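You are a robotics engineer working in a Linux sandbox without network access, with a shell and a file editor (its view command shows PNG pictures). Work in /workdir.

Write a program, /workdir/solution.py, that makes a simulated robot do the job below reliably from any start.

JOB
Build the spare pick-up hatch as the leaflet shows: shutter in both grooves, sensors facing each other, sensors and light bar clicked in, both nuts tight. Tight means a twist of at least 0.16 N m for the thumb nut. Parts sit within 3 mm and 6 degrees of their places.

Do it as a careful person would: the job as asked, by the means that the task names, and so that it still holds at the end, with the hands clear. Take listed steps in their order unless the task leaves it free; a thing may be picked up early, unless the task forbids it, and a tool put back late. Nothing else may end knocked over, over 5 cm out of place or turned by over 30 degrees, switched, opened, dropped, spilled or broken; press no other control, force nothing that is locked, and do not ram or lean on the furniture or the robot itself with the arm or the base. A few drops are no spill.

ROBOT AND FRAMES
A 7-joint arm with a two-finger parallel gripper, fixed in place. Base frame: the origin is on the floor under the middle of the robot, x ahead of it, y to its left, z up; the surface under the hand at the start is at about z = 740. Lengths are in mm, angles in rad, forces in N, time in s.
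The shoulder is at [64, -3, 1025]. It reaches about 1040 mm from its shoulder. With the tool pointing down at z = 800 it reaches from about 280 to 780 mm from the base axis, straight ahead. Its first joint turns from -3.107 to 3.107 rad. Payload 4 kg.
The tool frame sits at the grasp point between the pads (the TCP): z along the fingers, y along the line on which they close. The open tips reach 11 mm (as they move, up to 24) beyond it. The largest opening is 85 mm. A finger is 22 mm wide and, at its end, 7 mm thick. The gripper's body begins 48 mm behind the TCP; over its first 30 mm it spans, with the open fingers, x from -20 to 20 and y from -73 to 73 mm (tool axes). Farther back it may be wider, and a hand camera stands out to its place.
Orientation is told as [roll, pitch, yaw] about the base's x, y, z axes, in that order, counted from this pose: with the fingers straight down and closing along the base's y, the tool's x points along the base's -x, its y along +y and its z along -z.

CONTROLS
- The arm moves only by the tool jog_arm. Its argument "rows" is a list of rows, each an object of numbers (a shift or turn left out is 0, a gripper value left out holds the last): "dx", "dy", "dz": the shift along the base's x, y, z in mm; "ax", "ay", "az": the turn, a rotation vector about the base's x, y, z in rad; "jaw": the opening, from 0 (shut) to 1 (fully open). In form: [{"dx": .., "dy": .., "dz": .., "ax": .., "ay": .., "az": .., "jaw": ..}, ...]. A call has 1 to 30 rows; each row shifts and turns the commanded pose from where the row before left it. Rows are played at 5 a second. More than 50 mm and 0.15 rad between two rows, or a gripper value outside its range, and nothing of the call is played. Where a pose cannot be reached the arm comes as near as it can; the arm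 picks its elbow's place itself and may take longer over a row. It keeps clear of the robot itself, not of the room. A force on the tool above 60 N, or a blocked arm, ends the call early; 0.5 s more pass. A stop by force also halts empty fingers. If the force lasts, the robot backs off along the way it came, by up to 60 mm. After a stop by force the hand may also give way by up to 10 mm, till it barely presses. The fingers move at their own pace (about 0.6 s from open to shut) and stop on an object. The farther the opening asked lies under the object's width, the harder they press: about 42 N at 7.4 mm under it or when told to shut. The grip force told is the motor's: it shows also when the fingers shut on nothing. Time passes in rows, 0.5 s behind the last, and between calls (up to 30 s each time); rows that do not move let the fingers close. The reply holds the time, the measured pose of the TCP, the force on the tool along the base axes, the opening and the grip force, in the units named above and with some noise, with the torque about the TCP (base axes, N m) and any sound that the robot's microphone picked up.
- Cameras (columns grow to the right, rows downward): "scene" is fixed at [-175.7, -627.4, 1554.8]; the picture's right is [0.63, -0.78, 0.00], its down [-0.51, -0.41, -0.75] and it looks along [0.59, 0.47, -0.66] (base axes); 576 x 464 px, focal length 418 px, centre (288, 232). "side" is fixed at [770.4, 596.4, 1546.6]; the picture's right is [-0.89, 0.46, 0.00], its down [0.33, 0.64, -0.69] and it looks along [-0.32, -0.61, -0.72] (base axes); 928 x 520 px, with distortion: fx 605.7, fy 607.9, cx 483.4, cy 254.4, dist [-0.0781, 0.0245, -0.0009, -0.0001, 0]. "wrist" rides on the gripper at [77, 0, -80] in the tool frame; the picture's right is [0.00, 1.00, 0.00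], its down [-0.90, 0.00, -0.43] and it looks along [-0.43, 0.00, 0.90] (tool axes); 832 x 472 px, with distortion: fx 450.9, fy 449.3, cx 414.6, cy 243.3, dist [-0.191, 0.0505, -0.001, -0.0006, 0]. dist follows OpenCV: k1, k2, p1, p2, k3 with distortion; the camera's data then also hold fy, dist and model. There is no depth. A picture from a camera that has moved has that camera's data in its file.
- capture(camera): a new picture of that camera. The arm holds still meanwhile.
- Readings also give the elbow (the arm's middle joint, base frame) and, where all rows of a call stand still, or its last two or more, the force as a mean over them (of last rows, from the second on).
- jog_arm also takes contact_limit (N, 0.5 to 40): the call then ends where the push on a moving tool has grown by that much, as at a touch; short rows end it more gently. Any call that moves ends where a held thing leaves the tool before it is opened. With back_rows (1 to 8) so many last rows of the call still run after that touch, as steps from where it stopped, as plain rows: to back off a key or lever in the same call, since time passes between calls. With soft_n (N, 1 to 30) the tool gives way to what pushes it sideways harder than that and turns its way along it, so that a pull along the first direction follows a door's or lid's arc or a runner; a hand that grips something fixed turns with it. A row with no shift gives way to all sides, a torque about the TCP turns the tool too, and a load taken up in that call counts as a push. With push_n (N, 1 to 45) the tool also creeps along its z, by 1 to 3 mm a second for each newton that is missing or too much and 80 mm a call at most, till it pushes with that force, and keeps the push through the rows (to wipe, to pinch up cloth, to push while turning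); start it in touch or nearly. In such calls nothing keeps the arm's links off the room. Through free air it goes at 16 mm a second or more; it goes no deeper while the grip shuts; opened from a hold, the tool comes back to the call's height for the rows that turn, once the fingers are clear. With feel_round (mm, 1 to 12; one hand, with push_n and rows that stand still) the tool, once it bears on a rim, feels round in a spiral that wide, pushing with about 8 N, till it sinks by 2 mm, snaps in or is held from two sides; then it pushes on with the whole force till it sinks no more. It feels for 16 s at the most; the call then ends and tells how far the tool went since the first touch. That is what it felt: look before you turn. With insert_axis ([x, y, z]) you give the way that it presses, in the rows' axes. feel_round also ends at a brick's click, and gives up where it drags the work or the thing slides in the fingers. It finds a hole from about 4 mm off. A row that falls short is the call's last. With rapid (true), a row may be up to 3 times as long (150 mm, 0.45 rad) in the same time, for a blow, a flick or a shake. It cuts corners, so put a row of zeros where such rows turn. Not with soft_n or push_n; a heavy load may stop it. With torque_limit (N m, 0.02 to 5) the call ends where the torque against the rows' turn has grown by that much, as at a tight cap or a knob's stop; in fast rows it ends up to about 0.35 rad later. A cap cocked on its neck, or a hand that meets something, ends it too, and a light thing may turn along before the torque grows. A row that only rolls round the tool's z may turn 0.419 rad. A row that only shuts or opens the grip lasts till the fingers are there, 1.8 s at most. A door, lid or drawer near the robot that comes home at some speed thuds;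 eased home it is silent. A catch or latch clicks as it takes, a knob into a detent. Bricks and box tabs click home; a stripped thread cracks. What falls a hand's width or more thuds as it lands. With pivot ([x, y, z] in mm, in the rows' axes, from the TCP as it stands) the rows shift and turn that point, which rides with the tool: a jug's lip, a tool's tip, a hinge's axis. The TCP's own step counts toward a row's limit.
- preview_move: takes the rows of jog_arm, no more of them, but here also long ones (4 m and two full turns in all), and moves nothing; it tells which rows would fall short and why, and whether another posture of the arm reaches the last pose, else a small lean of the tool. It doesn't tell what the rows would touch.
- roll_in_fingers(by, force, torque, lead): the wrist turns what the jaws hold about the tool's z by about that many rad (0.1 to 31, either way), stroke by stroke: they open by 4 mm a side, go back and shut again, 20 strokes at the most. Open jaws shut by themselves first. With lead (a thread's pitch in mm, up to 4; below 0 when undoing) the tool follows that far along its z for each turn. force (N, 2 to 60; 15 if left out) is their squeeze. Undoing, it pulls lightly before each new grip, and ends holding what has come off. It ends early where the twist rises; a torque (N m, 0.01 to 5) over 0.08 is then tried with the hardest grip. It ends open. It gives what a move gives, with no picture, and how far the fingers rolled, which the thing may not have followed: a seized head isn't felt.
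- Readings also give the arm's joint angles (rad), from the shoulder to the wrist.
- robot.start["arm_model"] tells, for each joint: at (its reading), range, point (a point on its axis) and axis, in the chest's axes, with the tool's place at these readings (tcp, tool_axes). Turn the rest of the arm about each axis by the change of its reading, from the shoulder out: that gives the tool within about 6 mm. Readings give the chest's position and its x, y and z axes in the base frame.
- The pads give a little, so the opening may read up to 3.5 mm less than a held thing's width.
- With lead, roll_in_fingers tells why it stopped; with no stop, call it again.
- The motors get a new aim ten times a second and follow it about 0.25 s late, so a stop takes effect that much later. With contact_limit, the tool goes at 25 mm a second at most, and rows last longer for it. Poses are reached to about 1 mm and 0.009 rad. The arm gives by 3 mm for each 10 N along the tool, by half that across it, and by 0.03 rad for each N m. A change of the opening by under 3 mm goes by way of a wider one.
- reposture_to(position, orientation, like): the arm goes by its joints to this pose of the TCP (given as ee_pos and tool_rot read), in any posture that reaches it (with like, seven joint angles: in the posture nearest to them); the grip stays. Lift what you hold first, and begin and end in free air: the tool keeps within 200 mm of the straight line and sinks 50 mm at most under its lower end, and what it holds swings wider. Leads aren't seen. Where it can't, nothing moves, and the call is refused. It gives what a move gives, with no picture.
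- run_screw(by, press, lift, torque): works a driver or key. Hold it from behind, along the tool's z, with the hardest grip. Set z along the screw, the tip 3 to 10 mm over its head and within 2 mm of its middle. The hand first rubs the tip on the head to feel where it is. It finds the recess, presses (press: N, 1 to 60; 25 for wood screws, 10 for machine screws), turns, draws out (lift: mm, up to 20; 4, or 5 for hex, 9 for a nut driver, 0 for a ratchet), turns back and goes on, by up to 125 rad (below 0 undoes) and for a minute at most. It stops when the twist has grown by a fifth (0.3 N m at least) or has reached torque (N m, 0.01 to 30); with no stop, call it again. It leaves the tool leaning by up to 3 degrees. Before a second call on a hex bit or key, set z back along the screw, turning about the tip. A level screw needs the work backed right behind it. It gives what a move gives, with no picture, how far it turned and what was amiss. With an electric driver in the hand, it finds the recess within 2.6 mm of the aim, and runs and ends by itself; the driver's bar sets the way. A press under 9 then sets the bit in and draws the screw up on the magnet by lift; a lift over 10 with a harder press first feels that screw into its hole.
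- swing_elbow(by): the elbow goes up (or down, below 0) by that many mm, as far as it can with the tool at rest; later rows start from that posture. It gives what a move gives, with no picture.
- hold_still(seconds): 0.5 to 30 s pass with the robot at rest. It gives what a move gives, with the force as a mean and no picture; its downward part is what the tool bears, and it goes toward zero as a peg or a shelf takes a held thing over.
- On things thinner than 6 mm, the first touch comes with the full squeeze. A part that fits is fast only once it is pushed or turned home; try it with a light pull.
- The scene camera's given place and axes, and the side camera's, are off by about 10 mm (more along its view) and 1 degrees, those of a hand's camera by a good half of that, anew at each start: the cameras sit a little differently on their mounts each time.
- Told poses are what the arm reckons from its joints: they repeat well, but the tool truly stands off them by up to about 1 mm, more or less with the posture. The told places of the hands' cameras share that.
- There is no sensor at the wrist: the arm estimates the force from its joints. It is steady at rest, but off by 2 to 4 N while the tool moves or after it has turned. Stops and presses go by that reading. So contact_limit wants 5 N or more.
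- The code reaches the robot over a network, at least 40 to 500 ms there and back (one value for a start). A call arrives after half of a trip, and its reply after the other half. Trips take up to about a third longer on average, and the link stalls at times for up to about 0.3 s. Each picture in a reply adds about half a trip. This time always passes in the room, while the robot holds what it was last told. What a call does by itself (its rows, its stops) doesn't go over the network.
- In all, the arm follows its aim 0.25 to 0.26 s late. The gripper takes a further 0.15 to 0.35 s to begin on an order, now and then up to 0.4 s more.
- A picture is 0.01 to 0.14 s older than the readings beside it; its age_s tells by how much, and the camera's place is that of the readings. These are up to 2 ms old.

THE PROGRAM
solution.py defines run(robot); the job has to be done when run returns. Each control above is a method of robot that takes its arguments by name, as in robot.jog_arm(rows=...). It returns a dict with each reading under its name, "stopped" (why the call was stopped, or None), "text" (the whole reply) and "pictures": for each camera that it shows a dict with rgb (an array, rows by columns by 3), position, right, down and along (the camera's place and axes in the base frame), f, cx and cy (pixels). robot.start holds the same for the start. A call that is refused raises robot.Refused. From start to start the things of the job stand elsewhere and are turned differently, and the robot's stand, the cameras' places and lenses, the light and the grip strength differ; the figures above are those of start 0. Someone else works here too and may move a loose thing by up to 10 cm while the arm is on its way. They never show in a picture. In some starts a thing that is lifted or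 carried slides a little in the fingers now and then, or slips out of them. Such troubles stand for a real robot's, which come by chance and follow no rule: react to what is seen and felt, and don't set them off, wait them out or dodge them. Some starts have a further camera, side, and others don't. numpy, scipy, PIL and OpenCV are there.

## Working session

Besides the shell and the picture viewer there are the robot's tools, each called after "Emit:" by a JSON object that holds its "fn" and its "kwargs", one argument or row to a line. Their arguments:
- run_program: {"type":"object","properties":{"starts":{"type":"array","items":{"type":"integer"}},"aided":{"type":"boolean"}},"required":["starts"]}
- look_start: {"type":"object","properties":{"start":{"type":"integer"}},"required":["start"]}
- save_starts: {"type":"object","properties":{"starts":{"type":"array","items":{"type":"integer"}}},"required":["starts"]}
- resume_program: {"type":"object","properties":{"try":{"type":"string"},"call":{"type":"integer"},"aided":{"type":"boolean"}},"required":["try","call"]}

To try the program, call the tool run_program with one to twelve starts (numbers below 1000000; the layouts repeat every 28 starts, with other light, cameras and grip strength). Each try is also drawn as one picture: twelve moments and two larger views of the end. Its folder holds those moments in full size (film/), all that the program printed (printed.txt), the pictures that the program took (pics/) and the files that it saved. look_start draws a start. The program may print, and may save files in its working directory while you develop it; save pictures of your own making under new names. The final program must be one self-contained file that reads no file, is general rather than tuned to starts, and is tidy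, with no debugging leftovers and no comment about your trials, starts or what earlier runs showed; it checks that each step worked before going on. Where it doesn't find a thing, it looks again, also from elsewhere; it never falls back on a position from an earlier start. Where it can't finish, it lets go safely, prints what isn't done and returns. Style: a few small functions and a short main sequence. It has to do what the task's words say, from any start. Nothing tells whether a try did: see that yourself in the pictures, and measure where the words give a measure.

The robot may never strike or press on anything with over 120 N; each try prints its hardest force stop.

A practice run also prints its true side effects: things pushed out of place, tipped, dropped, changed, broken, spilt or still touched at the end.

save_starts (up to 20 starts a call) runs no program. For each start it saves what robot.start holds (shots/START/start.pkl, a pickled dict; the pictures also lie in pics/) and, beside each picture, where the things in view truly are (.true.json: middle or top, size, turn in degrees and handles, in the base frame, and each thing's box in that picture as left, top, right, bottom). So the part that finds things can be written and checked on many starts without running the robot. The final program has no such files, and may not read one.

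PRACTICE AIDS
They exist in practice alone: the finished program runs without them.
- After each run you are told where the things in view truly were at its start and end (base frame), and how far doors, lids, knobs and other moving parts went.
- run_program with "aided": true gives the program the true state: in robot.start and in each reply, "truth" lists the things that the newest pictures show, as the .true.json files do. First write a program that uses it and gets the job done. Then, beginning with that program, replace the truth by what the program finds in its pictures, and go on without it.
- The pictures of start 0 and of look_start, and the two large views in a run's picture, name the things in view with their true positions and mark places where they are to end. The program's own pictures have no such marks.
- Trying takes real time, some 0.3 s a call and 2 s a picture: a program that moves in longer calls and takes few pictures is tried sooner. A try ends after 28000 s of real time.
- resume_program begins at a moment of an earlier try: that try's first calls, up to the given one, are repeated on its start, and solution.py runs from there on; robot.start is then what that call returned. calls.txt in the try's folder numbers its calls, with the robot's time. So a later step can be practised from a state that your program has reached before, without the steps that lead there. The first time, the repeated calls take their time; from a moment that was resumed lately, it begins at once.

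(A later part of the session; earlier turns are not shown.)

```bash
cd /workdir; ls; wc -l src/*; cat mk.sh; cat src/a_geometry.py src/b_parts.py
```

```text
base0.py
cal0.pkl
cal9.pkl
cat.sh
dev.py
ds.py
ed.py
fs.py
h1.py
h2.py
h3.py
last.sh
lg.sh
m0.py
m1.py
m2.py
m3.py
m4.py
m5.py
m6.py
m7.py
m8.py
m9.py
mk.sh
mont.py
o1.txt
o2.txt
ov.py
pics
pm.py
rec.py
runs
shots
sol.py
solution.py
src
src_v15
src_v27
src_v29
start0
t1.py
t10.py
t11.py
t12.py
t13.py
t14.py
t15.py
t16.py
t17.py
t18.py
t19.py
t2.py
t20.py
t21.py
t22.py
t23.py
t24.py
t25.py
t26.py
t27.py
t28.py
t29.py
t2b.py
t3.py
t30.py
t31.py
t32.py
t33.py
t34.py
t4.py
t5.py
t6.py
t7.py
t8.py
t9.py
truth.py
tw.py
v
x1.py
x2.py
x3.py
x4.py
x5.py
x6.py
x7.py
x_log.py
z1.py
  225 src/a_geometry.py
  112 src/b_parts.py
  264 src/c_vision.py
  161 src/d_search.py
  162 src/e_arm.py
  187 src/f_plan.py
  187 src/g_bench.py
  127 src/h_find.py
  200 src/i_job.py
 1625 total
sh cat.sh; cat sol.py x_log.py > solution.py; python -c "import ast;ast.parse(open('solution.py').read())"; python -m pyflakes sol.py 2>/dev/null; rm -f log.txt
"""Builds the spare pick-up hatch in the leaflet's order.

Parts are found by matching edge models to pictures of the wrist camera, which is
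first calibrated on the sill and the fingers. Lengths are in mm, angles in rad.
A pose is a 4 x 4 matrix; a part's origin lies in the middle of its foot.
"""
import re
from contextlib import suppress
from copy import copy
from functools import lru_cache
from itertools import islice, product

import cv2
import numpy as np
from numpy.linalg import inv, norm
from scipy.spatial import ConvexHull, cKDTree
from scipy.spatial.transform import Rotation

PI = np.pi


class Failed(Exception):
    """A step could not be done."""


class Lost(Failed):
    """A thing is not where it was thought to be."""

    def __init__(self, message, thing):
        super().__init__(message)
        self.thing = thing


# ---------------------------------------------------------------- geometry

def pose(shift=(0, 0, 0), turn=(0, 0, 0)):
    matrix = np.eye(4)
    matrix[:3, :3] = Rotation.from_rotvec(turn).as_matrix()
    matrix[:3, 3] = shift
    return matrix


def flat(x=0, y=0, z=0, yaw=0):
    return pose((x, y, z), (0, 0, yaw))


def raised(matrix, height):
    return flat(z=height) @ matrix


def turned(matrix, turn):
    """The pose turned about its own origin by a rotation vector in base axes."""
    result = pose(turn=turn) @ matrix
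    result[:3, 3] = matrix[:3, 3]
    return result


def apply(matrix, points):
    return np.asarray(points, float) @ matrix[:3, :3].T + matrix[:3, 3]


def carried(matrix, edges):
    """Edge samples (a point and its tangent in each row), moved by the pose."""
    return np.c_[apply(matrix, edges[:, :3]), edges[:, 3:] @ matrix[:3, :3].T]


def step_between(a, b):
    """Shift and rotation vector, in base axes, that lead from pose a to pose b."""
    return np.r_[b[:3, 3] - a[:3, 3], Rotation.from_matrix(b[:3, :3] @ a[:3, :3].T).as_rotvec()]


def levelled(matrix, height):
    return flat(*matrix[:2, 3], height, np.arctan2(matrix[1, 0], matrix[0, 0]))


def wrap(angle):
    return (angle + PI) % (2 * PI) - PI


def box(x, y, z0, z1, at=(0, 0)):
    """Lowest and highest corner of a box with the half sizes x and y."""
    return [(at[0] - x, at[1] - y, z0), (at[0] + x, at[1] + y, z1)]


def walls(x, y, thick, z0, z1, at=(0, 0)):
    """Four boxes round an opening with the half sizes x and y."""
    half = thick / 2
    return [b for s in (-1, 1) for b in (
        box(x + thick, half, z0, z1, (at[0], at[1] + s * (y + half))),
        box(half, y, z0, z1, (at[0] + s * (x + half), at[1])))]


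def line(a, b, step=1.5):
    a, b = np.array(a, float), np.array(b, float)
    count = max(1, round(norm(b - a) / step))
    share = (np.arange(count)[:, None] + 0.5) / count
    return np.c_[a + share * (b - a), np.tile((b - a) / norm(b - a), (count, 1))]


def ring(x, y, z, radius):
    a = np.linspace(0, 2 * PI, int(12 + 4 * radius), endpoint=False)
    return np.c_[x + radius * np.cos(a), y + radius * np.sin(a), z + 0 * a, -np.sin(a), np.cos(a), 0 * a]


def box_edges(boxes, step):
    ends = list(product((0, 1), repeat=3))
    pairs = [(a, b) for a in ends for b in ends if a < b and np.abs(np.subtract(a, b)).sum() == 1]
    return np.vstack([line(c[a, (0, 1, 2)], c[b, (0, 1, 2)], step) for c in boxes for a, b in pairs])


def depth_outside(points, boxes):
    """Distance of each point from the nearest box, below zero inside of one."""
    gap = np.maximum(boxes[:, 0] - points[:, None], points[:, None] - boxes[:, 1])
    return (norm(np.maximum(gap, 0), axis=2) + np.minimum(gap.max(axis=2), 0)).min(axis=1)


def first_hit(starts, rays, boxes):
    """After how many of its lengths each ray enters one of the boxes."""
    a, b = ((boxes[:, i] - starts[..., None, :]) / (rays[:, None] + 1e-9) for i in (0, 1))
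    enter, leave = np.minimum(a, b).max(axis=2), np.maximum(a, b).min(axis=2)
    return np.where((leave > enter) & (leave > 0), enter, np.inf).min(axis=1, initial=np.inf)


def hidden(points, eye, boxes):
    """Which points lie behind one of the boxes, seen from the eye."""
    return first_hit(points, eye - points, boxes) < 1


def box_faces(low, high):
    """A frame on each face of the box, the foot's first: z points inward, x along the face's longer side."""
    faces = []
    for up in np.vstack([np.eye(3)[::-1], -np.eye(3)]):
        ahead = np.eye(3)[np.argmax((high - low) * (up == 0))]
        faces.append(np.eye(4))
        faces[-1][:3] = np.c_[ahead, np.cross(up, ahead), up, (low + high - up * (high - low)) / 2]
    return faces


class Shape:
    """A solid of boxes and upright posts (x, y, radius, z0, z1), with marks drawn on it.

    Rough boxes only bound the thing: their edges are not looked for in pictures.
    """

    def __init__(self, boxes=(), posts=(), marks=(), rough=(), bevel=0.3, step=2.0):
        self.posts = posts
        plain = np.array(boxes, float).reshape(-1, 2, 3)
        self.boxes = np.array([*plain, *rough, *(box(r, r, z0, z1, (x, y)) for x, y, r, z0, z1 in posts)], float)
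        cores = [box(0.7 * r, 0.7 * r, z0, z1 - 1, (x, y)) for x, y, r, z0, z1 in posts]
        self.cover = np.array([*(plain + np.array([[1], [-1]]) * (bevel + 0.1)), *cores], float).reshape(-1, 2, 3)
        self.skin = box_edges(self.boxes, 4.0)[:, :3]
        self.low, self.high = self.boxes[:, 0].min(axis=0), self.boxes[:, 1].max(axis=0)
        ridges, self.creases = self.corners(plain, bevel, step) if len(plain) else (np.zeros((0, 6)),) * 2
        self.edges, self.faces = np.vstack([ridges, *marks]), box_faces(self.low, self.high)

    @staticmethod
    def corners(boxes, bevel, step):
        """The convex edges, drawn in by their bevel, and the concave ones."""
        edges = box_edges(boxes, step)
        u, v = np.roll(edges[:, 3:], 1, axis=1), np.roll(edges[:, 3:], 2, axis=1)
        sides = np.array([a * u + b * v for a, b in product((-1, 1), repeat=2)])
        solid = np.array([depth_outside(edges[:, :3] + 0.02 * side, boxes) < 0 for side in sides])
        ridges = edges.copy()
        ridges[:, :3] += bevel * (sides * solid[..., None]).sum(axis=0)
        return ridges[solid.sum(axis=0) == 1], edges[solid.sum(axis=0) == 3]

    def size(self, frame):
        """Length, width and height along the axes of a frame that is square to the shape's own."""
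        return (self.high - self.low)[np.abs(frame[:3, :3]).argmax(axis=0)]

    def joined(self, other, at):
        """This shape with another one built into it at a pose that is square to its axes."""
        both, square = copy(self), np.c_[np.round(at[:3, :3]), at[:3, 3]]
        for name in ('boxes', 'cover'):
            setattr(both, name, np.vstack([getattr(self, name), np.sort(apply(square, getattr(other, name)), axis=1)]))
        both.edges = np.vstack([self.edges, carried(at, other.edges)])
        both.creases = np.vstack([self.creases, carried(at, other.creases)])
        both.skin = np.vstack([self.skin, apply(at, other.skin)])
        both.low, both.high = both.skin.min(axis=0), both.skin.max(axis=0)
        return both

    def outline(self, eye):
        """The edges together with the posts' flanks as the eye sees them."""
        edges = [self.edges]
        for x, y, radius, z0, z1 in self.posts:
            aside = np.array([eye[1] - y, x - eye[0]])
            for dx, dy in np.outer((radius, -radius), aside / norm(aside)):
                edges.append(line((x + dx, y + dy, z0 + 2), (x + dx, y + dy, z1 - 2), 2.0))
        return np.vstack(edges)


class Thing:
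    """A shape at a pose; its home is where it was first seen. It is askew if it lies on other things."""

    def __init__(self, shape, at, kind=None, askew=False):
        self.shape, self.pose, self.home, self.kind, self.askew = shape, at, at, kind, askew

    @property
    def footing(self):
        """The frame of the face on which it lies."""
        return max(self.shape.faces, key=lambda face: (self.pose @ face)[2, 2])

    @property
    def upright(self):
        return self.footing is self.shape.faces[0]

    @property
    def skin(self):
        return apply(self.pose, self.shape.skin)

    @property
    def lowest(self):
        return self.skin[:, 2].min()


def distance(a, b, enough=40.0):
    """Room between two things, up to `enough`; below zero where they overlap."""
    for one, other in ((a, b), (b, a)):
        points = apply(inv(other.pose) @ one.pose, one.shape.skin)
        points = points[((points > other.shape.low - enough) & (points < other.shape.high + enough)).all(axis=1)]
        if len(points):
            enough = min(enough, depth_outside(points, other.shape.boxes).min())
    return enough


# ---------------------------------------------------------------- parts and hand

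def tip_reach(gap):
    """How far the fingertips reach beyond the TCP at this opening."""
    return np.sqrt(57.7 ** 2 - (gap / 2 - 5.1) ** 2) - 33.0


def finger_boxes(gap, margin=0.0):
    tip, half = tip_reach(gap), gap / 2
    boxes = [b for s in (-1, 1) for b in (
        box(11, 3.75, tip - 38, tip, (0, s * (half + 3.75))),
        box(8, 7.5, tip - 38, tip - 7, (0, s * (half + 7.5))),
        box(15, 16, tip - 62, tip - 36, (0, s * (half + 16))))]
    return np.array(boxes) + np.array([[-margin], [margin]])


@lru_cache(maxsize=None)
def hand_shape(gap):
    """Fingers, their links, the gripper's body, the camera and the wrist, in the tool's frame."""
    links = [box(14, 14, -50, tip_reach(gap) - 52, (0, s * (gap / 4 + 33))) for s in (-1, 1)]
    body = [box(20, max(63, gap / 2 + 31), -95, -48), box(38, 42, -250, -95), box(50, 55, -360, -250),
            box(13, 16, -120, -84, (-42, 0)), box(19, 16, -118, -83, (79, 0)), box(13, 6, -128, -104, (49, 0)),
            box(25, 50, -168, -138, (55, 0))]
    return Shape(rough=[*finger_boxes(gap), *links, *body])


def hand_at(tool, gap):
    return Thing(hand_shape(round(gap)), tool)


def pad_edges():
    """Edges of the fully open pads, in the tool's frame."""
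    return np.vstack([line((x0, s * y0, z0), (x1, s * y1, z1)) for s in (-1, 1) for x0, y0, z0, x1, y1, z1 in (
        (-11.08, 42.6, -17, -11.08, 42.6, 4), (-5, 42.6, 11, 5, 42.6, 11), (10, 44, 8.87, 10, 48.5, 8.87),
        (11, 44.03, -24, 11, 44.03, 4), (11, 49.1, -24, 11, 49.1, 4), (11, 44.6, -26.6, 11, 48.6, -26.6))])


PLATE, BAY_Y, ROD_X, ROD_Y, ROD_TOP = 12.0, -18.0, 143.0, 65.0, 197.0
SIDES = (-1, 1)
PEGS = [(s * 92, BAY_Y + t * 35) for s in SIDES for t in SIDES]
SILL = Shape(
    [box(158, 85, 0, PLATE), *walls(61.1, 29, 3.35, PLATE, 15.8, (0, BAY_Y)),
     *(b for s in SIDES for b in walls(11.2, 9.2, 4.1, PLATE, 18.9, (s * 130, BAY_Y))),
     *(box(11.2, 1.8, PLATE, 20, (s * 140.8, ROD_Y + t * 15.1)) for s in SIDES for t in SIDES)],
    posts=[(x, y, 2.9, PLATE, 23) for x, y in PEGS] + [(s * ROD_X, ROD_Y, 2.9, PLATE, ROD_TOP) for s in SIDES],
    marks=[ring(x, y, 23, 1.75) for x, y in PEGS] + [ring(s * ROD_X, ROD_Y, ROD_TOP, 1.9) for s in SIDES], step=2.5)
GRID = Shape([box(60, 3, 0, 12, (0, s * 25)) for s in SIDES] + [box(2.7, 22, 8, 12, (11.46 * i, 0)) for i in range(-5, 6)])
RAIL = Shape([box(50, 8, 0, 15)], marks=[ring(s * 35, 0, 15, 3.7) for s in SIDES], step=1.5)
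ARROW = [(7.8, 0, 32), (-6.3, 5, 32), (-6.3, -5, 32)]
SENSOR = Shape([box(11, 9, 0, 32)], marks=[line(ARROW[i], ARROW[i - 1], 1.0)[1:-1] for i in range(3)], step=1.0)
GUIDE = Shape([box(8.5, 12, 0, 160, (-4.5, 0))] + [box(4.5, 4.5, 0, 160, (8.5, s * 7.5)) for s in SIDES],
              marks=[ring(-3, 0, 160, 3.7)], step=1.5)
PANE = Shape([box(135, 2, 0, 150), box(120, 5, 138, 152)])
HEAD = Shape([box(155, 13, 0, 18), *walls(91, 8, 3.5, 18, 23)],
             marks=[ring(s * ROD_X, 0, z, 3.7) for s in SIDES for z in (0, 18)])
NUT = Shape(posts=[(0, 0, 11.9, 0, 12)], marks=[ring(0, 0, 12, 11.2), ring(0, 0, 12, 3.7)])
LIGHT = Shape([box(90, 7, 0, 9), box(86.5, 6.1, 9, 16.2)], marks=[line((s * 87, -4, 9.2), (s * 87, 4, 9.2)) for s in SIDES])
PINS = [(s * 44.6, -27.7) for s in SIDES]
BOARD = Shape([box(125, 55, 0, 12)], step=3.0,
              rough=[box(3, 3, 12, 39, pin) for pin in PINS] + [box(18, 8, 12, 40, (s * 93, 33)) for s in SIDES])
SHEET = pose((0, -96.5, 0), (1.1, 0, 0))
LEAFLET = Shape(rough=[box(210, 96.5 - 5.6 * i, 22.1 * i, 22.1 * (i + 1), (0, 5.6 * i)) for i in range(12)],
                marks=[line(*apply(SHEET, [(u0, w0, 0), (u1, w1, 0)]), 3.0) for u0, w0, u1, w1 in (
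                    (-210, 2.5, 210, 2.5), (-200, 100, 200, 100), (62, 13, 190, 13), (62, 84, 190, 84),
                    (-210, 2.5, -210, 200), (210, 2.5, 210, 200), (62, 13, 62, 84), (190, 13, 190, 84))])


class Kind:
    """A kind of thing: how it is told apart, where it is gripped, where it belongs and how it goes in.

    tint: a colour channel, and whether it stands out on the thing's top. sure: the share of its edges that must be seen.
    foot: height of what it stands on at first. tips: height of the fingertips over its foot.
    entry: its height over the seat where it first meets its counterpart. slack: the height at which it counts as in.
    feels: whether it may be felt into its place.
    seats: for each piece, the poses in the sill's frame that are equally right.
    """

    def __init__(self, name, shape, tips=0, entry=0, seats=(), **traits):
        self.name, self.shape, self.tips, self.entry, self.seats = name, shape, tips, entry, seats
        self.tint, self.sure, self.foot, self.turns = None, 0.6, 0, (0, PI)
        self.slack, self.feels, self.clicks = min(0.55 * entry, 5), True, False
        vars(self).update(traits)

    def sample(self):
        return Thing(self.shape, None, self)


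def either_way(x, y, z, yaw=0):
    return [flat(x, y, z, yaw), flat(x, y, z, yaw + PI)]


FLOOR, EIGHTHS = 12.6, np.arange(8) * PI / 4
BASE = Kind('sill', SILL)
PAPER = Kind('leaflet', LEAFLET, sure=0.8)
HOLDER = Kind('parts board', BOARD)
PEG = Kind('peg', Shape([box(3, 3, 0, 11)]), 2.5, turns=(PI / 2, -PI / 2))
GUIDES = Kind('door guide', GUIDE, 130, 185, [[flat(s * 140, ROD_Y, FLOOR, (s > 0) * PI)] for s in SIDES],
              foot=12, turns=EIGHTHS[::2])
SHUTTER = Kind('shutter', PANE, 132, 160, [either_way(0, ROD_Y, FLOOR)], foot=12, slack=9, feels=False)
NUTS = Kind('thumb nut', NUT, 2.5, 7, [[flat(s * ROD_X, ROD_Y, FLOOR + 178, a) for a in EIGHTHS] for s in SIDES],
            turns=EIGHTHS, slack=10, feels=False)
PARTS = [
    Kind('bay grid', GRID, 5.5, 4, [either_way(0, BAY_Y, FLOOR)]),
    Kind('cup rail', RAIL, 4, 11, [either_way(s * 92, BAY_Y, FLOOR, PI / 2) for s in SIDES]),
    Kind('sender', SENSOR, 12, 7, [[flat(-130, BAY_Y, FLOOR)]], tint=(0, True), clicks=True),
    Kind('receiver', SENSOR, 12, 7, [[flat(130, BAY_Y, FLOOR, PI)]], tint=(0, False), clicks=True),
    GUIDES,
    SHUTTER,
    Kind('head bar', HEAD, 3, 25, [either_way(0, ROD_Y, FLOOR + 160)]),
    NUTS,
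    Kind('light bar', LIGHT, 7, 5, [either_way(0, ROD_Y, FLOOR + 178)], tint=(2, True), clicks=True)]
```

```bash
cd /workdir; cat src/c_vision.py src/d_search.py
```

```text
# ---------------------------------------------------------------- pictures

TOLD_MOUNT = pose((77, 0, -80), (0, -0.4445, 0)) @ flat(yaw=PI / 2)


class View:
    """A wrist picture with the tool's pose and the fingers' gap at that moment."""
    mount = TOLD_MOUNT

    def __init__(self, picture, gap):
        told = np.eye(4)
        told[:3, :3] = Rotation.from_matrix(np.c_[picture['right'], picture['down'], picture['along']]).as_matrix()
        told[:3, 3] = picture['position']
        self.tool, self.gap = told @ inv(TOLD_MOUNT), gap
        self.focal = np.array([picture['f'], picture.get('fy', picture['f'])])
        self.centre = np.array([picture['cx'], picture['cy']])
        self.dist = np.array(picture.get('dist', np.zeros(5)), float)
        self.image = cv2.GaussianBlur(np.float32(picture['rgb']), (0, 0), 0.6)
        self.grain = float(np.median(norm(self.image[:, 2:] - self.image[:, :-2], axis=2))) + 0.5

    @property
    def camera(self):
        return self.tool @ View.mount

    def lens(self, points):
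        """Pixels of points that are given in the camera's axes."""
        depth = np.maximum(points[..., 2], 1.0)
        x, y = points[..., 0] / depth, points[..., 1] / depth
        k1, k2, p1, p2, k3 = self.dist
        r = x * x + y * y
        gain = 1 + r * (k1 + r * (k2 + r * k3))
        bent = np.stack([x * gain + 2 * p1 * x * y + p2 * (r + 2 * x * x),
                         y * gain + 2 * p2 * x * y + p1 * (r + 2 * y * y)], axis=-1)
        return np.clip(bent * self.focal + self.centre, -9999, 9999)

    def pixels(self, points):
        return self.lens(apply(inv(self.camera), points))

    def rays(self, pixels):
        """Directions through the pixels, in the base's axes."""
        plain = cv2.undistortPoints(((pixels - self.centre) / self.focal)[:, None], np.eye(3), self.dist)[:, 0]
        return np.c_[plain, np.ones(len(plain))] @ self.camera[:3, :3].T

    def shows(self, pixels, margin=5):
        size = np.array(self.image.shape[1::-1])
        return ((pixels > margin) & (pixels < size - 1 - margin)).all(axis=-1)

    def sample(self, pixels):
        pixels = np.float32(pixels)
        return cv2.remap(self.image, pixels[..., 0], pixels[..., 1], cv2.INTER_LINEAR, borderMode=cv2.BORDER_REPLICATE)

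    def trace(self, at, edges):
        """Pixels and pixel normals of the edges of a thing at the given pose."""
        to_camera = inv(self.camera) @ at
        pixels = self.lens(apply(to_camera, edges[:, :3]))
        along = self.lens(apply(to_camera, edges[:, :3] + 0.1 * edges[:, 3:])) - pixels
        return pixels, along[:, ::-1] * (1, -1) / (norm(along, axis=1, keepdims=True) + 1e-9)

    def unhidden(self, at, points, others):
        """Which points of a thing lie in the picture, behind neither the fingers nor other things."""
        points = apply(at, points)
        free = self.shows(self.pixels(points))
        for frame, boxes in [(self.tool, finger_boxes(self.gap, 0.7))] + [(o.pose, o.shape.boxes) for o in others]:
            back = inv(frame)
            free[free] = ~hidden(apply(back, points[free]), apply(back, self.camera[:3, 3]), boxes)
        return free

    def clear_edges(self, thing, others, aloft=False, single=True):
        """The thing's edges that are in sight, not end-on and, if single, have no second edge close beside them."""
        shape, eye = thing.shape, apply(inv(thing.pose), self.camera[:3, 3])
        outline = shape.outline(eye)
        edges = np.vstack([outline, shape.creases])
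        height = edges[:, :3] @ thing.pose[2, :3]
        usable = (np.arange(len(edges)) < len(outline)) & (aloft | (height > height.min() + 1))
        seen = self.unhidden(thing.pose, edges[:, :3], others) & ~hidden(edges[:, :3], eye, shape.cover)
        seen &= norm(np.cross(edges[:, 3:], edges[:, :3] - eye), axis=1) > 0.17 * norm(edges[:, :3] - eye, axis=1)
        edges, usable = edges[seen], usable[seen]
        pixels, normals = self.trace(thing.pose, edges)
        i, j = cKDTree(pixels.reshape(-1, 2)).query_pairs(7, output_type='ndarray').T
        apart = np.abs(((pixels[i] - pixels[j]) * normals[i]).sum(axis=1))
        twins = (np.abs((normals[i] * normals[j]).sum(axis=1)) > 0.97) & (apart > 1.0) & (apart < 3.0) & single
        usable[i[twins]] = usable[j[twins]] = False
        return edges[usable]

    def steps(self, pixels, normals, reach):
        """The step in colour at every half pixel within reach along the normals, in units of the grain."""
        ticks = np.arange(-reach - 0.5, reach + 0.6, 0.5)
        across = pixels[:, None] + ticks[:, None] * normals[:, None]
        along = (normals[:, ::-1] * (1, -1))[:, None]
        profile = np.mean([self.sample(across + k * along) for k in (-2, -1, 0, 1, 2)], axis=0)
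        return norm(profile[:, 2:] - profile[:, :-2], axis=2) / self.grain

    def nearest_edges(self, pixels, normals, reach):
        """Offset along the normal to the best step in colour near each pixel, and trust in it."""
        if not len(pixels):
            return np.zeros(0), np.zeros(0)
        slope, ticks = self.steps(pixels, normals, reach + 0.5), np.arange(-reach, reach + 0.1, 0.5)
        left, middle, right = slope[:, :-2], slope[:, 1:-1], slope[:, 2:]
        merit = np.sqrt(middle) * np.exp(-0.5 * (ticks / reach) ** 2) * ((middle >= left) & (middle >= right))
        best = np.arange(len(pixels)), merit.argmax(axis=1)
        shift = (left - right)[best] / np.minimum((left + right - 2 * middle)[best], -1e-6)
        trust = np.clip(middle[best] - 0.7, 0, 1) * (merit[best] > 0)
        return ticks[best[1]] + 0.25 * np.clip(shift, -1, 1), trust

    def sharp_edges(self):
        """Pixels and normals of the sharp edges in the whole picture."""
        soft = cv2.GaussianBlur(self.image, (0, 0), 0.8) * 4 / self.grain
        gx, gy = cv2.Sobel(soft, -1, 1, 0), cv2.Sobel(soft, -1, 0, 1)
        rows, columns = np.nonzero(cv2.Canny(np.int16(gx), np.int16(gy), 16, 32, L2gradient=True))
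        angles = np.arctan2(*(cv2.blur(a.sum(axis=2), (5, 5))[rows, columns] for a in (2 * gx * gy, gx * gx - gy * gy))) / 2
        thinned = np.nonzero((rows + columns) % 3 == 0)[0][:30000]
        pixels, normals = np.c_[columns, rows][thinned], np.c_[np.cos(angles), np.sin(angles)][thinned]
        pixels = pixels + self.nearest_edges(pixels, normals, 1)[0][:, None] * normals
        slope = self.steps(pixels, normals, 3)
        flanks = np.sort([slope[:, :6].min(axis=1), slope[:, 7:].min(axis=1)], axis=0)
        sharp = (slope[:, 6] > 1.7) & (flanks < np.outer((0.5, 0.7), slope[:, 6])).all(axis=0)
        return pixels[sharp], normals[sharp]


class Match:
    """Edges of a model paired with the edges that one view shows near them."""

    def __init__(self, view, at, edges, reach):
        self.view, self.points, self.lengthwise = view, edges[:, :3], np.abs(edges[:, 3]) > 0.7
        pixels, self.normals = view.trace(at, edges)
        offset, self.trust = view.nearest_edges(pixels, self.normals, reach)
        self.found, self.scale = pixels + offset[:, None] * self.normals, max(0.5, reach / 4)

    def misses(self, local):
        return ((self.view.lens(local) - self.found) * self.normals).sum(axis=1)

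    def equations(self, at):
        """Weighted misses, with their slopes by the thing's and by the camera's six freedoms."""
        to_camera = inv(self.view.camera) @ at
        local = apply(to_camera, self.points)
        miss = self.misses(local)
        slope = np.stack([(self.misses(local + 0.01 * axis) - miss) / 0.01 for axis in np.eye(3)], axis=1)
        own = slope @ to_camera[:3, :3]
        weight = 0.5 * np.sqrt(self.trust / (1 + (miss / self.scale) ** 2))[:, None]
        return (weight[:, 0] * miss, weight * np.c_[own, np.cross(self.points, own)],
                -weight * np.c_[slope, np.cross(local, slope)])

    def hits(self, at):
        miss = self.misses(apply(inv(self.view.camera) @ at, self.points))
        return self.trust * (np.abs(miss) < 1.2)


def balanced(lengthwise):
    """Weights that give a long thing's few cross edges their say."""
    weights = np.where(lengthwise, lengthwise.sum(), (~lengthwise).sum()) ** -0.6
    return weights / max(weights.sum(), 1e-9)


def least_step(misses, slopes, gone, spread):
    """Gauss-Newton step under a prior with the given spread, of which `gone` is used up."""
    stiff = 1 / np.maximum(spread, 1e-7) ** 2
    return -np.linalg.solve(slopes.T @ slopes + np.diag(stiff), slopes.T @ misses + stiff * gone)


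def fit(thing, views, spread, others=(), reaches=(6, 4, 2, 2), pivot=None):
    """Moves the thing onto its edges in the views; returns the share of its edges that were met.

    The spread tells how far it may be off: in its footing's frame or, if it is held aloft, in the pivot's.
    """
    gone, frame = np.zeros(6), thing.footing if pivot is None else pivot
    for reach in reaches:
        at = thing.pose @ frame
        matches = [Match(v, at, carried(inv(frame), v.clear_edges(thing, others, pivot is not None)), reach) for v in views]
        for _ in range(3):
            misses, slopes, _ = map(np.concatenate, zip(*(m.equations(at) for m in matches)))
            step = least_step(misses, slopes, gone, np.array(spread))
            at, gone = at @ pose(step[:3], step[3:]), gone + step
        thing.pose = at @ inv(frame)
    hits = np.concatenate([m.hits(at) for m in matches])
    weights = balanced(np.concatenate([m.lengthwise for m in matches]))
    return hits @ weights * min(1, len(hits) / 25)


def scan(thing, view, spans, others, pivot=None):
    """Tries all shifts and turns within the spans, and moves the thing to where the most edges are met."""
    frame = thing.footing if pivot is None else pivot
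    at, edges = thing.pose @ frame, carried(inv(frame), view.clear_edges(thing, others, pivot is not None, False))
    if len(edges) < 10 or not np.any(spans):
        return
    edges, ways = edges[::len(edges) // 250 + 1], np.diag(spans)[np.nonzero(spans)]
    pixels, normals = view.trace(at, edges)
    moves = np.array([((view.trace(at @ pose(way[:3] / 50, way[3:] / 50), edges)[0] - pixels) * normals).sum(axis=1) * 50
                      for way in ways], np.float32)
    counts = np.clip(np.percentile(np.abs(moves), 90, axis=1) / 1.2, 2, 22).astype(int)
    shares = np.float32(list(product(*(np.linspace(-1, 1, 2 * count + 1) for count in counts))))
    reach = np.ceil(np.abs(moves).sum(axis=0).max())
    slope = view.steps(pixels, normals, reach + 3)
    sharp = np.maximum(slope[:, 6:-6] - (slope[:, :-12] + slope[:, 12:]) / 2, 0)
    met = np.float32(sharp / (sharp + 1.5))[np.arange(len(edges)), np.int32(2 * (shares @ moves + reach) + 0.5)]
    step = shares[np.argmax(met @ balanced(np.abs(edges[:, 3]) > 0.7) - 0.04 * norm(shares, axis=1) ** 0.5)] @ ways
    thing.pose = at @ pose(step[:3], step[3:]) @ inv(frame)


def as_seen(thing, view, others):
    """The thing's shape, marked with the sharp edges that the view shows on it."""
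    pixels, normals = view.sharp_edges()
    eye, axes = apply(inv(thing.pose), view.camera[:3, 3]), thing.pose[:3, :3]
    rays = view.rays(pixels) @ axes
    along = view.rays(pixels + normals[:, ::-1] * (1, -1)) @ axes - rays
    depth = first_hit(eye, rays, thing.shape.boxes + [[-0.4], [0.4]])
    edges = np.c_[eye + rays * depth[:, None], along / norm(along, axis=1, keepdims=True)][np.isfinite(depth)]
    return Shape(rough=thing.shape.boxes, marks=[edges[view.unhidden(thing.pose, edges[:, :3], others)]])


def track(gripped, hold, view, others, pinch):
    """A part's pose in the hand: as last seen, unless a slide or a swivel since the grip fits clearly better."""
    guesses = []
    for doubt, start, spans in ((0, hold, np.zeros(6)), (0.1, gripped.pose, np.array([0, 0, 9, 0, 0, 0])),
                                (0.2, gripped.pose, np.array([2, 0, 9, 0, 0.12, 0]))):
        seen = Thing(gripped.shape, view.tool @ start)
        scan(seen, view, spans, others, pinch)
        support = fit(seen, [view], spans / 9 + (0.1, 0.1, 0.3, 0.001, 0.002, 0.001), others, (2, 2), pinch)
        guesses.append((support - doubt, inv(view.tool) @ seen.pose))
    return max(guesses, key=lambda guess: guess[0])[1]


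def match_pads(view):
    """First guess of the camera's mount, from where the open pads lie in the picture."""
    edges = pad_edges()
    grey = cv2.GaussianBlur(view.image.mean(axis=2), (0, 0), 1.5)
    slope = np.dstack([cv2.Sobel(grey, -1, 1, 0), cv2.Sobel(grey, -1, 0, 1)])
    normals = view.trace(view.tool, edges)[1]
    shifts = np.mgrid[-11:11.1:0.7, -11:11.1:0.7, -16:16.1:1.3].reshape(3, -1).T
    local, found = apply(inv(TOLD_MOUNT), edges[:, :3]), []
    for roll in (-0.02, 0, 0.02):
        at = np.float32(view.lens(apply(flat(yaw=-roll), local - shifts[:, None])))
        across = (cv2.remap(slope, at[..., 0], at[..., 1], cv2.INTER_LINEAR) * normals).sum(axis=2)
        score = np.sqrt(np.abs(across)).mean(axis=1)
        found.append((score.max(), TOLD_MOUNT @ flat(*shifts[score.argmax()], roll)))
    return max(found, key=lambda f: f[0])[1]


def calibrate(views, sill=None, reaches=(5, 3, 2, 2)):
    """Fits the camera's mount to the open pads and, if given, to the sill as seen from all views."""
    count = 12 + 6 * len(views)
    spread = np.r_[[6] * 3, [0.01] * 3, [10, 10, 5, 0.002, 0.002, 0.1], ([0.4] * 3 + [0.001] * 3) * len(views)]
    gone = np.zeros(count)
    for reach in reaches:
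        pads = [Match(v, v.tool, pad_edges(), reach) for v in views]
        sills = [Match(v, sill.pose, v.clear_edges(sill, ()), reach) for v in views if sill]
        for _ in range(3):
            misses, slopes = [], []
            for match in pads:
                miss, _, by_camera = match.equations(match.view.tool)
                misses.append(miss)
                slopes.append(np.pad(by_camera, ((0, 0), (0, count - 6))))
            for i, match in enumerate(sills):
                own = slice(12 + 6 * i, 18 + 6 * i)
                miss, by_sill, by_camera = match.equations(sill.pose @ pose(*np.split(gone[own], 2)))
                misses.append(0.6 * miss)
                slopes.append(0.6 * np.pad(np.c_[by_camera, by_sill], ((0, 0), (0, count - 12))))
                slopes[-1][:, own] = 0.6 * by_sill
            step = least_step(np.concatenate(misses), np.vstack(slopes), gone, spread)
            View.mount, gone = View.mount @ pose(step[:3], step[3:6]), gone + step
            if sill:
                sill.pose = sill.pose @ pose(step[6:9], step[9:12])
    return np.concatenate([m.hits(m.view.tool) for m in pads]).mean()


# ---------------------------------------------------------------- search

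CELL = 1.5
ON_TABLE = np.array([5, 5, 0.3, 0.001, 0.001, 0.1])
IN_CLIPS = np.array([3, 2, 0.5, 0.02, 0.002, 0.02])
ANYHOW = np.array([5, 5, 4, 0.06, 0.06, 0.1])


def open_mask(view, known):
    """A picture that is 0 on the fingers and along the edges of the known things, and 1 elsewhere."""
    mask = np.ones(view.image.shape[:2], np.float32)
    for low, high in hand_shape(round(view.gap)).boxes[:8]:
        corners = view.pixels(apply(view.tool, list(product(*zip(low - 2, high + 2)))))
        cv2.fillConvexPoly(mask, cv2.convexHull(np.int32(corners)), 0)
    for thing in known:
        eye = apply(inv(thing.pose), view.camera[:3, 3])
        points = np.vstack([thing.shape.outline(eye), thing.shape.creases])[:, :3]
        for pixel in view.pixels(apply(thing.pose, points[~hidden(points, eye, thing.shape.cover)])):
            cv2.circle(mask, np.int32(np.round(pixel)), 2, 0, -1)
    return mask


class Survey:
    """Views of a patch of the table, searched for things by the level edges on their tops."""

    def __init__(self, views, table, low, high, known=()):
        self.views, self.table, self.low, self.fields = views, table, np.array(low), {}
        self.size, self.masks = np.int32(np.ceil((high - self.low) / CELL / 8)), [open_mask(view, known) for view in views]

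    def field(self, height):
        """The edges' directions (as doubled angles) on a level plane, as a mean over the views."""
        if height not in self.fields:
            x, y = np.meshgrid(*(self.low[i] + CELL * (8 * np.arange(self.size[i]) + 3.5) for i in (0, 1)))
            total, count = 0, 0
            for view, mask in zip(self.views, self.masks):
                pixels = np.float32(view.pixels(np.dstack([x, y, 0 * x + self.table + height])))
                pixels = cv2.resize(pixels, None, fx=8, fy=8)
                seen = cv2.erode(cv2.remap(mask, pixels, None, cv2.INTER_NEAREST), None)[..., None]
                image = cv2.remap(np.log(view.image + 10), pixels, None, cv2.INTER_LINEAR)
                gx, gy = cv2.Sobel(image, -1, 1, 0), cv2.Sobel(image, -1, 0, 1)
                xx, yy, xy = (cv2.transform(a * b, np.ones((1, 3))) for a, b in ((gx, gx), (gy, gy), (gx, gy)))
                total = total + np.dstack([yy - xx, -2 * xy]) * (seen / (xx + yy + 0.25)[..., None])
                count = count + seen
            self.fields[height] = total / (count + 0.3)
        return self.fields[height]

    def peaks(self, shape, rest, count=80):
        """The poses at which the shape, lying in the rest pose, fits the edges best, with their scores."""
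        layers = top_layers(shape, rest)
        if not layers:
            return []
        spots = np.vstack(list(layers.values()))[:, :2]
        radius = norm(spots, axis=1).max()
        period = PI if cKDTree(spots).query(-spots)[0].max() < 2 else 2 * PI
        shrink = 1 if radius < 60 else 2
        cell, fields = CELL * shrink, {}
        for height in layers:
            small = cv2.resize(self.field(height), None, fx=1 / shrink, fy=1 / shrink, interpolation=cv2.INTER_AREA)
            fields[height] = cv2.GaussianBlur(small, (0, 0), 0.6)
        best, best_yaw = -1, 0
        for yaw in np.arange(0, period, min(0.17, 1.8 * cell / radius)):
            score = sum(cv2.matchTemplate(*padded(fields[height], edges, yaw, cell), cv2.TM_CCORR)
                        for height, edges in layers.items())
            best, best_yaw = np.maximum(score, best), np.where(score > best, yaw, best_yaw)
        rows, columns = np.nonzero(best == cv2.dilate(best, np.ones((7, 7))))
        order = np.argsort(-best[rows, columns])[:count]
        corner = self.low + (cell - CELL) / 2
        return [(best[r, c], flat(*(corner + cell * np.array([c, r])), self.table, best_yaw[r, c]) @ rest)
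                for r, c in zip(rows[order], columns[order])]

    def support(self, thing, spread, known):
        """Fits the thing to the views that show it; returns the share of its edges that were met."""
        views = [view for view in self.views if view.shows(view.pixels(thing.skin)).any()]
        support = fit(thing, views, spread, known, (5, 3, 2)) if views else 0
        return support if support and tint_agrees(thing, views) else 0

    def matches(self, sample, rest, known, askew=False):
        """(merit, thing) for each place at which such a thing seems to lie that the known things do not account for."""
        on_board = sample.kind.foot and rest[2, 2] > 0.5 and not askew
        rivals = [other for other in known if not (on_board and other.kind is HOLDER)]
        guesses = ((score, Thing(sample.shape, at, sample.kind, askew)) for score, at in self.peaks(sample.shape, rest))
        for score, thing in islice((guess for guess in guesses if has_place(guess[1], rivals)), 8):
            support = self.support(thing, ANYHOW if askew else ON_TABLE, known)
            if support > sample.kind.sure and (not askew or self.is_borne(thing, known, 9 if support > 0.85 else 3.5)):
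                yield score * support ** 2 * (1 if thing.upright else 0.8) * (0.8 if askew else 1), thing

    def is_borne(self, thing, known, depth):
        """Whether it rests on other things, without sinking into the table or over that depth into them."""
        return thing.lowest > self.table - 2.5 and -depth < min(distance(thing, other) for other in known) < 2.5

    def find(self, sample, known, fallen=False):
        """The best match for the sample, or None. A fallen thing may lie on any face, and on other things."""
        rests = [(sample.shape.faces[0], sample.kind.foot, False)]
        for face, height in product(sample.shape.faces if fallen else (), (0, 8, 15)):
            _, width, tall = sample.shape.size(face)
            if (tall < 2 * width or not height) and not (face is rests[0][0] and height == sample.kind.foot):
                rests.append((face, height, height > 0))
        matches = [match for face, height, askew in rests for match in self.matches(sample, flat(z=height) @ inv(face), known, askew)]
        merit, thing = max(matches, key=lambda match: match[0], default=(0, None))
        return thing if merit > 0.1 else None

    def confirm(self, sample, poses, known):
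        """The sample at the first of these poses at which the views show it, or None."""
        guesses = (Thing(sample.shape, at, sample.kind) for at in poses)
        return next((thing for thing in guesses if self.support(thing, leeway(thing), known) > 0.72), None)


def leeway(thing):
    return IN_CLIPS if thing.kind is SHUTTER else ON_TABLE


def has_place(thing, others):
    """Whether it could lie about there: off the robot, not deep in another thing and, if askew, on top of one.

    It may have pushed a loose part a little aside.
    """
    depth, middle = 9 if thing.askew else 3, apply(thing.pose, [(thing.shape.low + thing.shape.high) / 2])
    if norm(middle[0, :2]) < 220 or any(depth_outside(apply(inv(other.pose), middle), other.shape.boxes)[0] < 6 - depth for other in others):
        return False
    gaps = [distance(thing, other, 8) + 5 * bool(other.kind.seats) for other in others]
    return -depth <= min(gaps, default=8) < (8 if thing.askew else np.inf)


def tint_agrees(thing, views):
    """Whether the top has the colour that such a thing should have."""
    if not thing.kind.tint:
        return True
    channel, wanted = thing.kind.tint
    sides = (-0.65, 0.65) if thing.upright or thing.shape is SENSOR else [0]
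    spots = np.array(list(product((-0.8, -0.4, 0.4, 0.8), sides, [0.9]))) * thing.shape.high
    colours = []
    for view in views:
        pixels, eye = view.pixels(apply(thing.pose, spots)), apply(inv(thing.pose), view.camera[:3, 3])
        colours += list(view.sample(pixels[None])[0, view.shows(pixels) & ~hidden(spots, eye, thing.shape.boxes[:-1])])
    shares = [colour[channel] / ((colour.sum() - colour[channel]) / 2 + 10) for colour in colours]
    return not shares or (np.median(shares) > 1.27) == wanted


def top_layers(shape, rest):
    """Level edges that are seen from above, by height: x, y, direction and weight in each row."""
    edges = shape.edges[~hidden(shape.edges[:, :3], apply(inv(rest), (0, 0, 1e6)), shape.cover)]
    points, along = apply(rest, edges[:, :3]), edges[:, 3:] @ rest[:3, :3].T
    level = (np.abs(along[:, 2]) < 0.1) & (points[:, 2] > apply(rest, shape.skin)[:, 2].min() + 1)
    heights = np.where(level, np.round(points[:, 2] / 3) * 3, -1)
    levels, counts = np.unique(heights[level], return_counts=True)
    levels = levels[counts > 0.08 * counts.sum()]
    used = np.isin(heights, levels)
    rows = np.c_[points[used, :2], np.arctan2(along[used, 1], along[used, 0]), balanced(np.abs(along[used, 0]) > 0.7)]
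    return {height: rows[heights[used] == height] for height in levels}


def padded(field, edges, yaw, cell):
    """The field with a rim, and the template of the edges turned by yaw."""
    spots = np.int32(np.round(edges[:, :2] @ flat(yaw=yaw)[:2, :2].T / cell))
    x, y = np.abs(spots).max(axis=0)
    template = np.zeros((2 * y + 1, 2 * x + 1, 2), np.float32)
    doubled = 2 * (edges[:, 2] + yaw)
    np.add.at(template, (spots[:, 1] + y, spots[:, 0] + x), edges[:, 3:] * np.c_[np.cos(doubled), np.sin(doubled)])
    return cv2.copyMakeBorder(field, y, y, x, x, cv2.BORDER_CONSTANT), template
```

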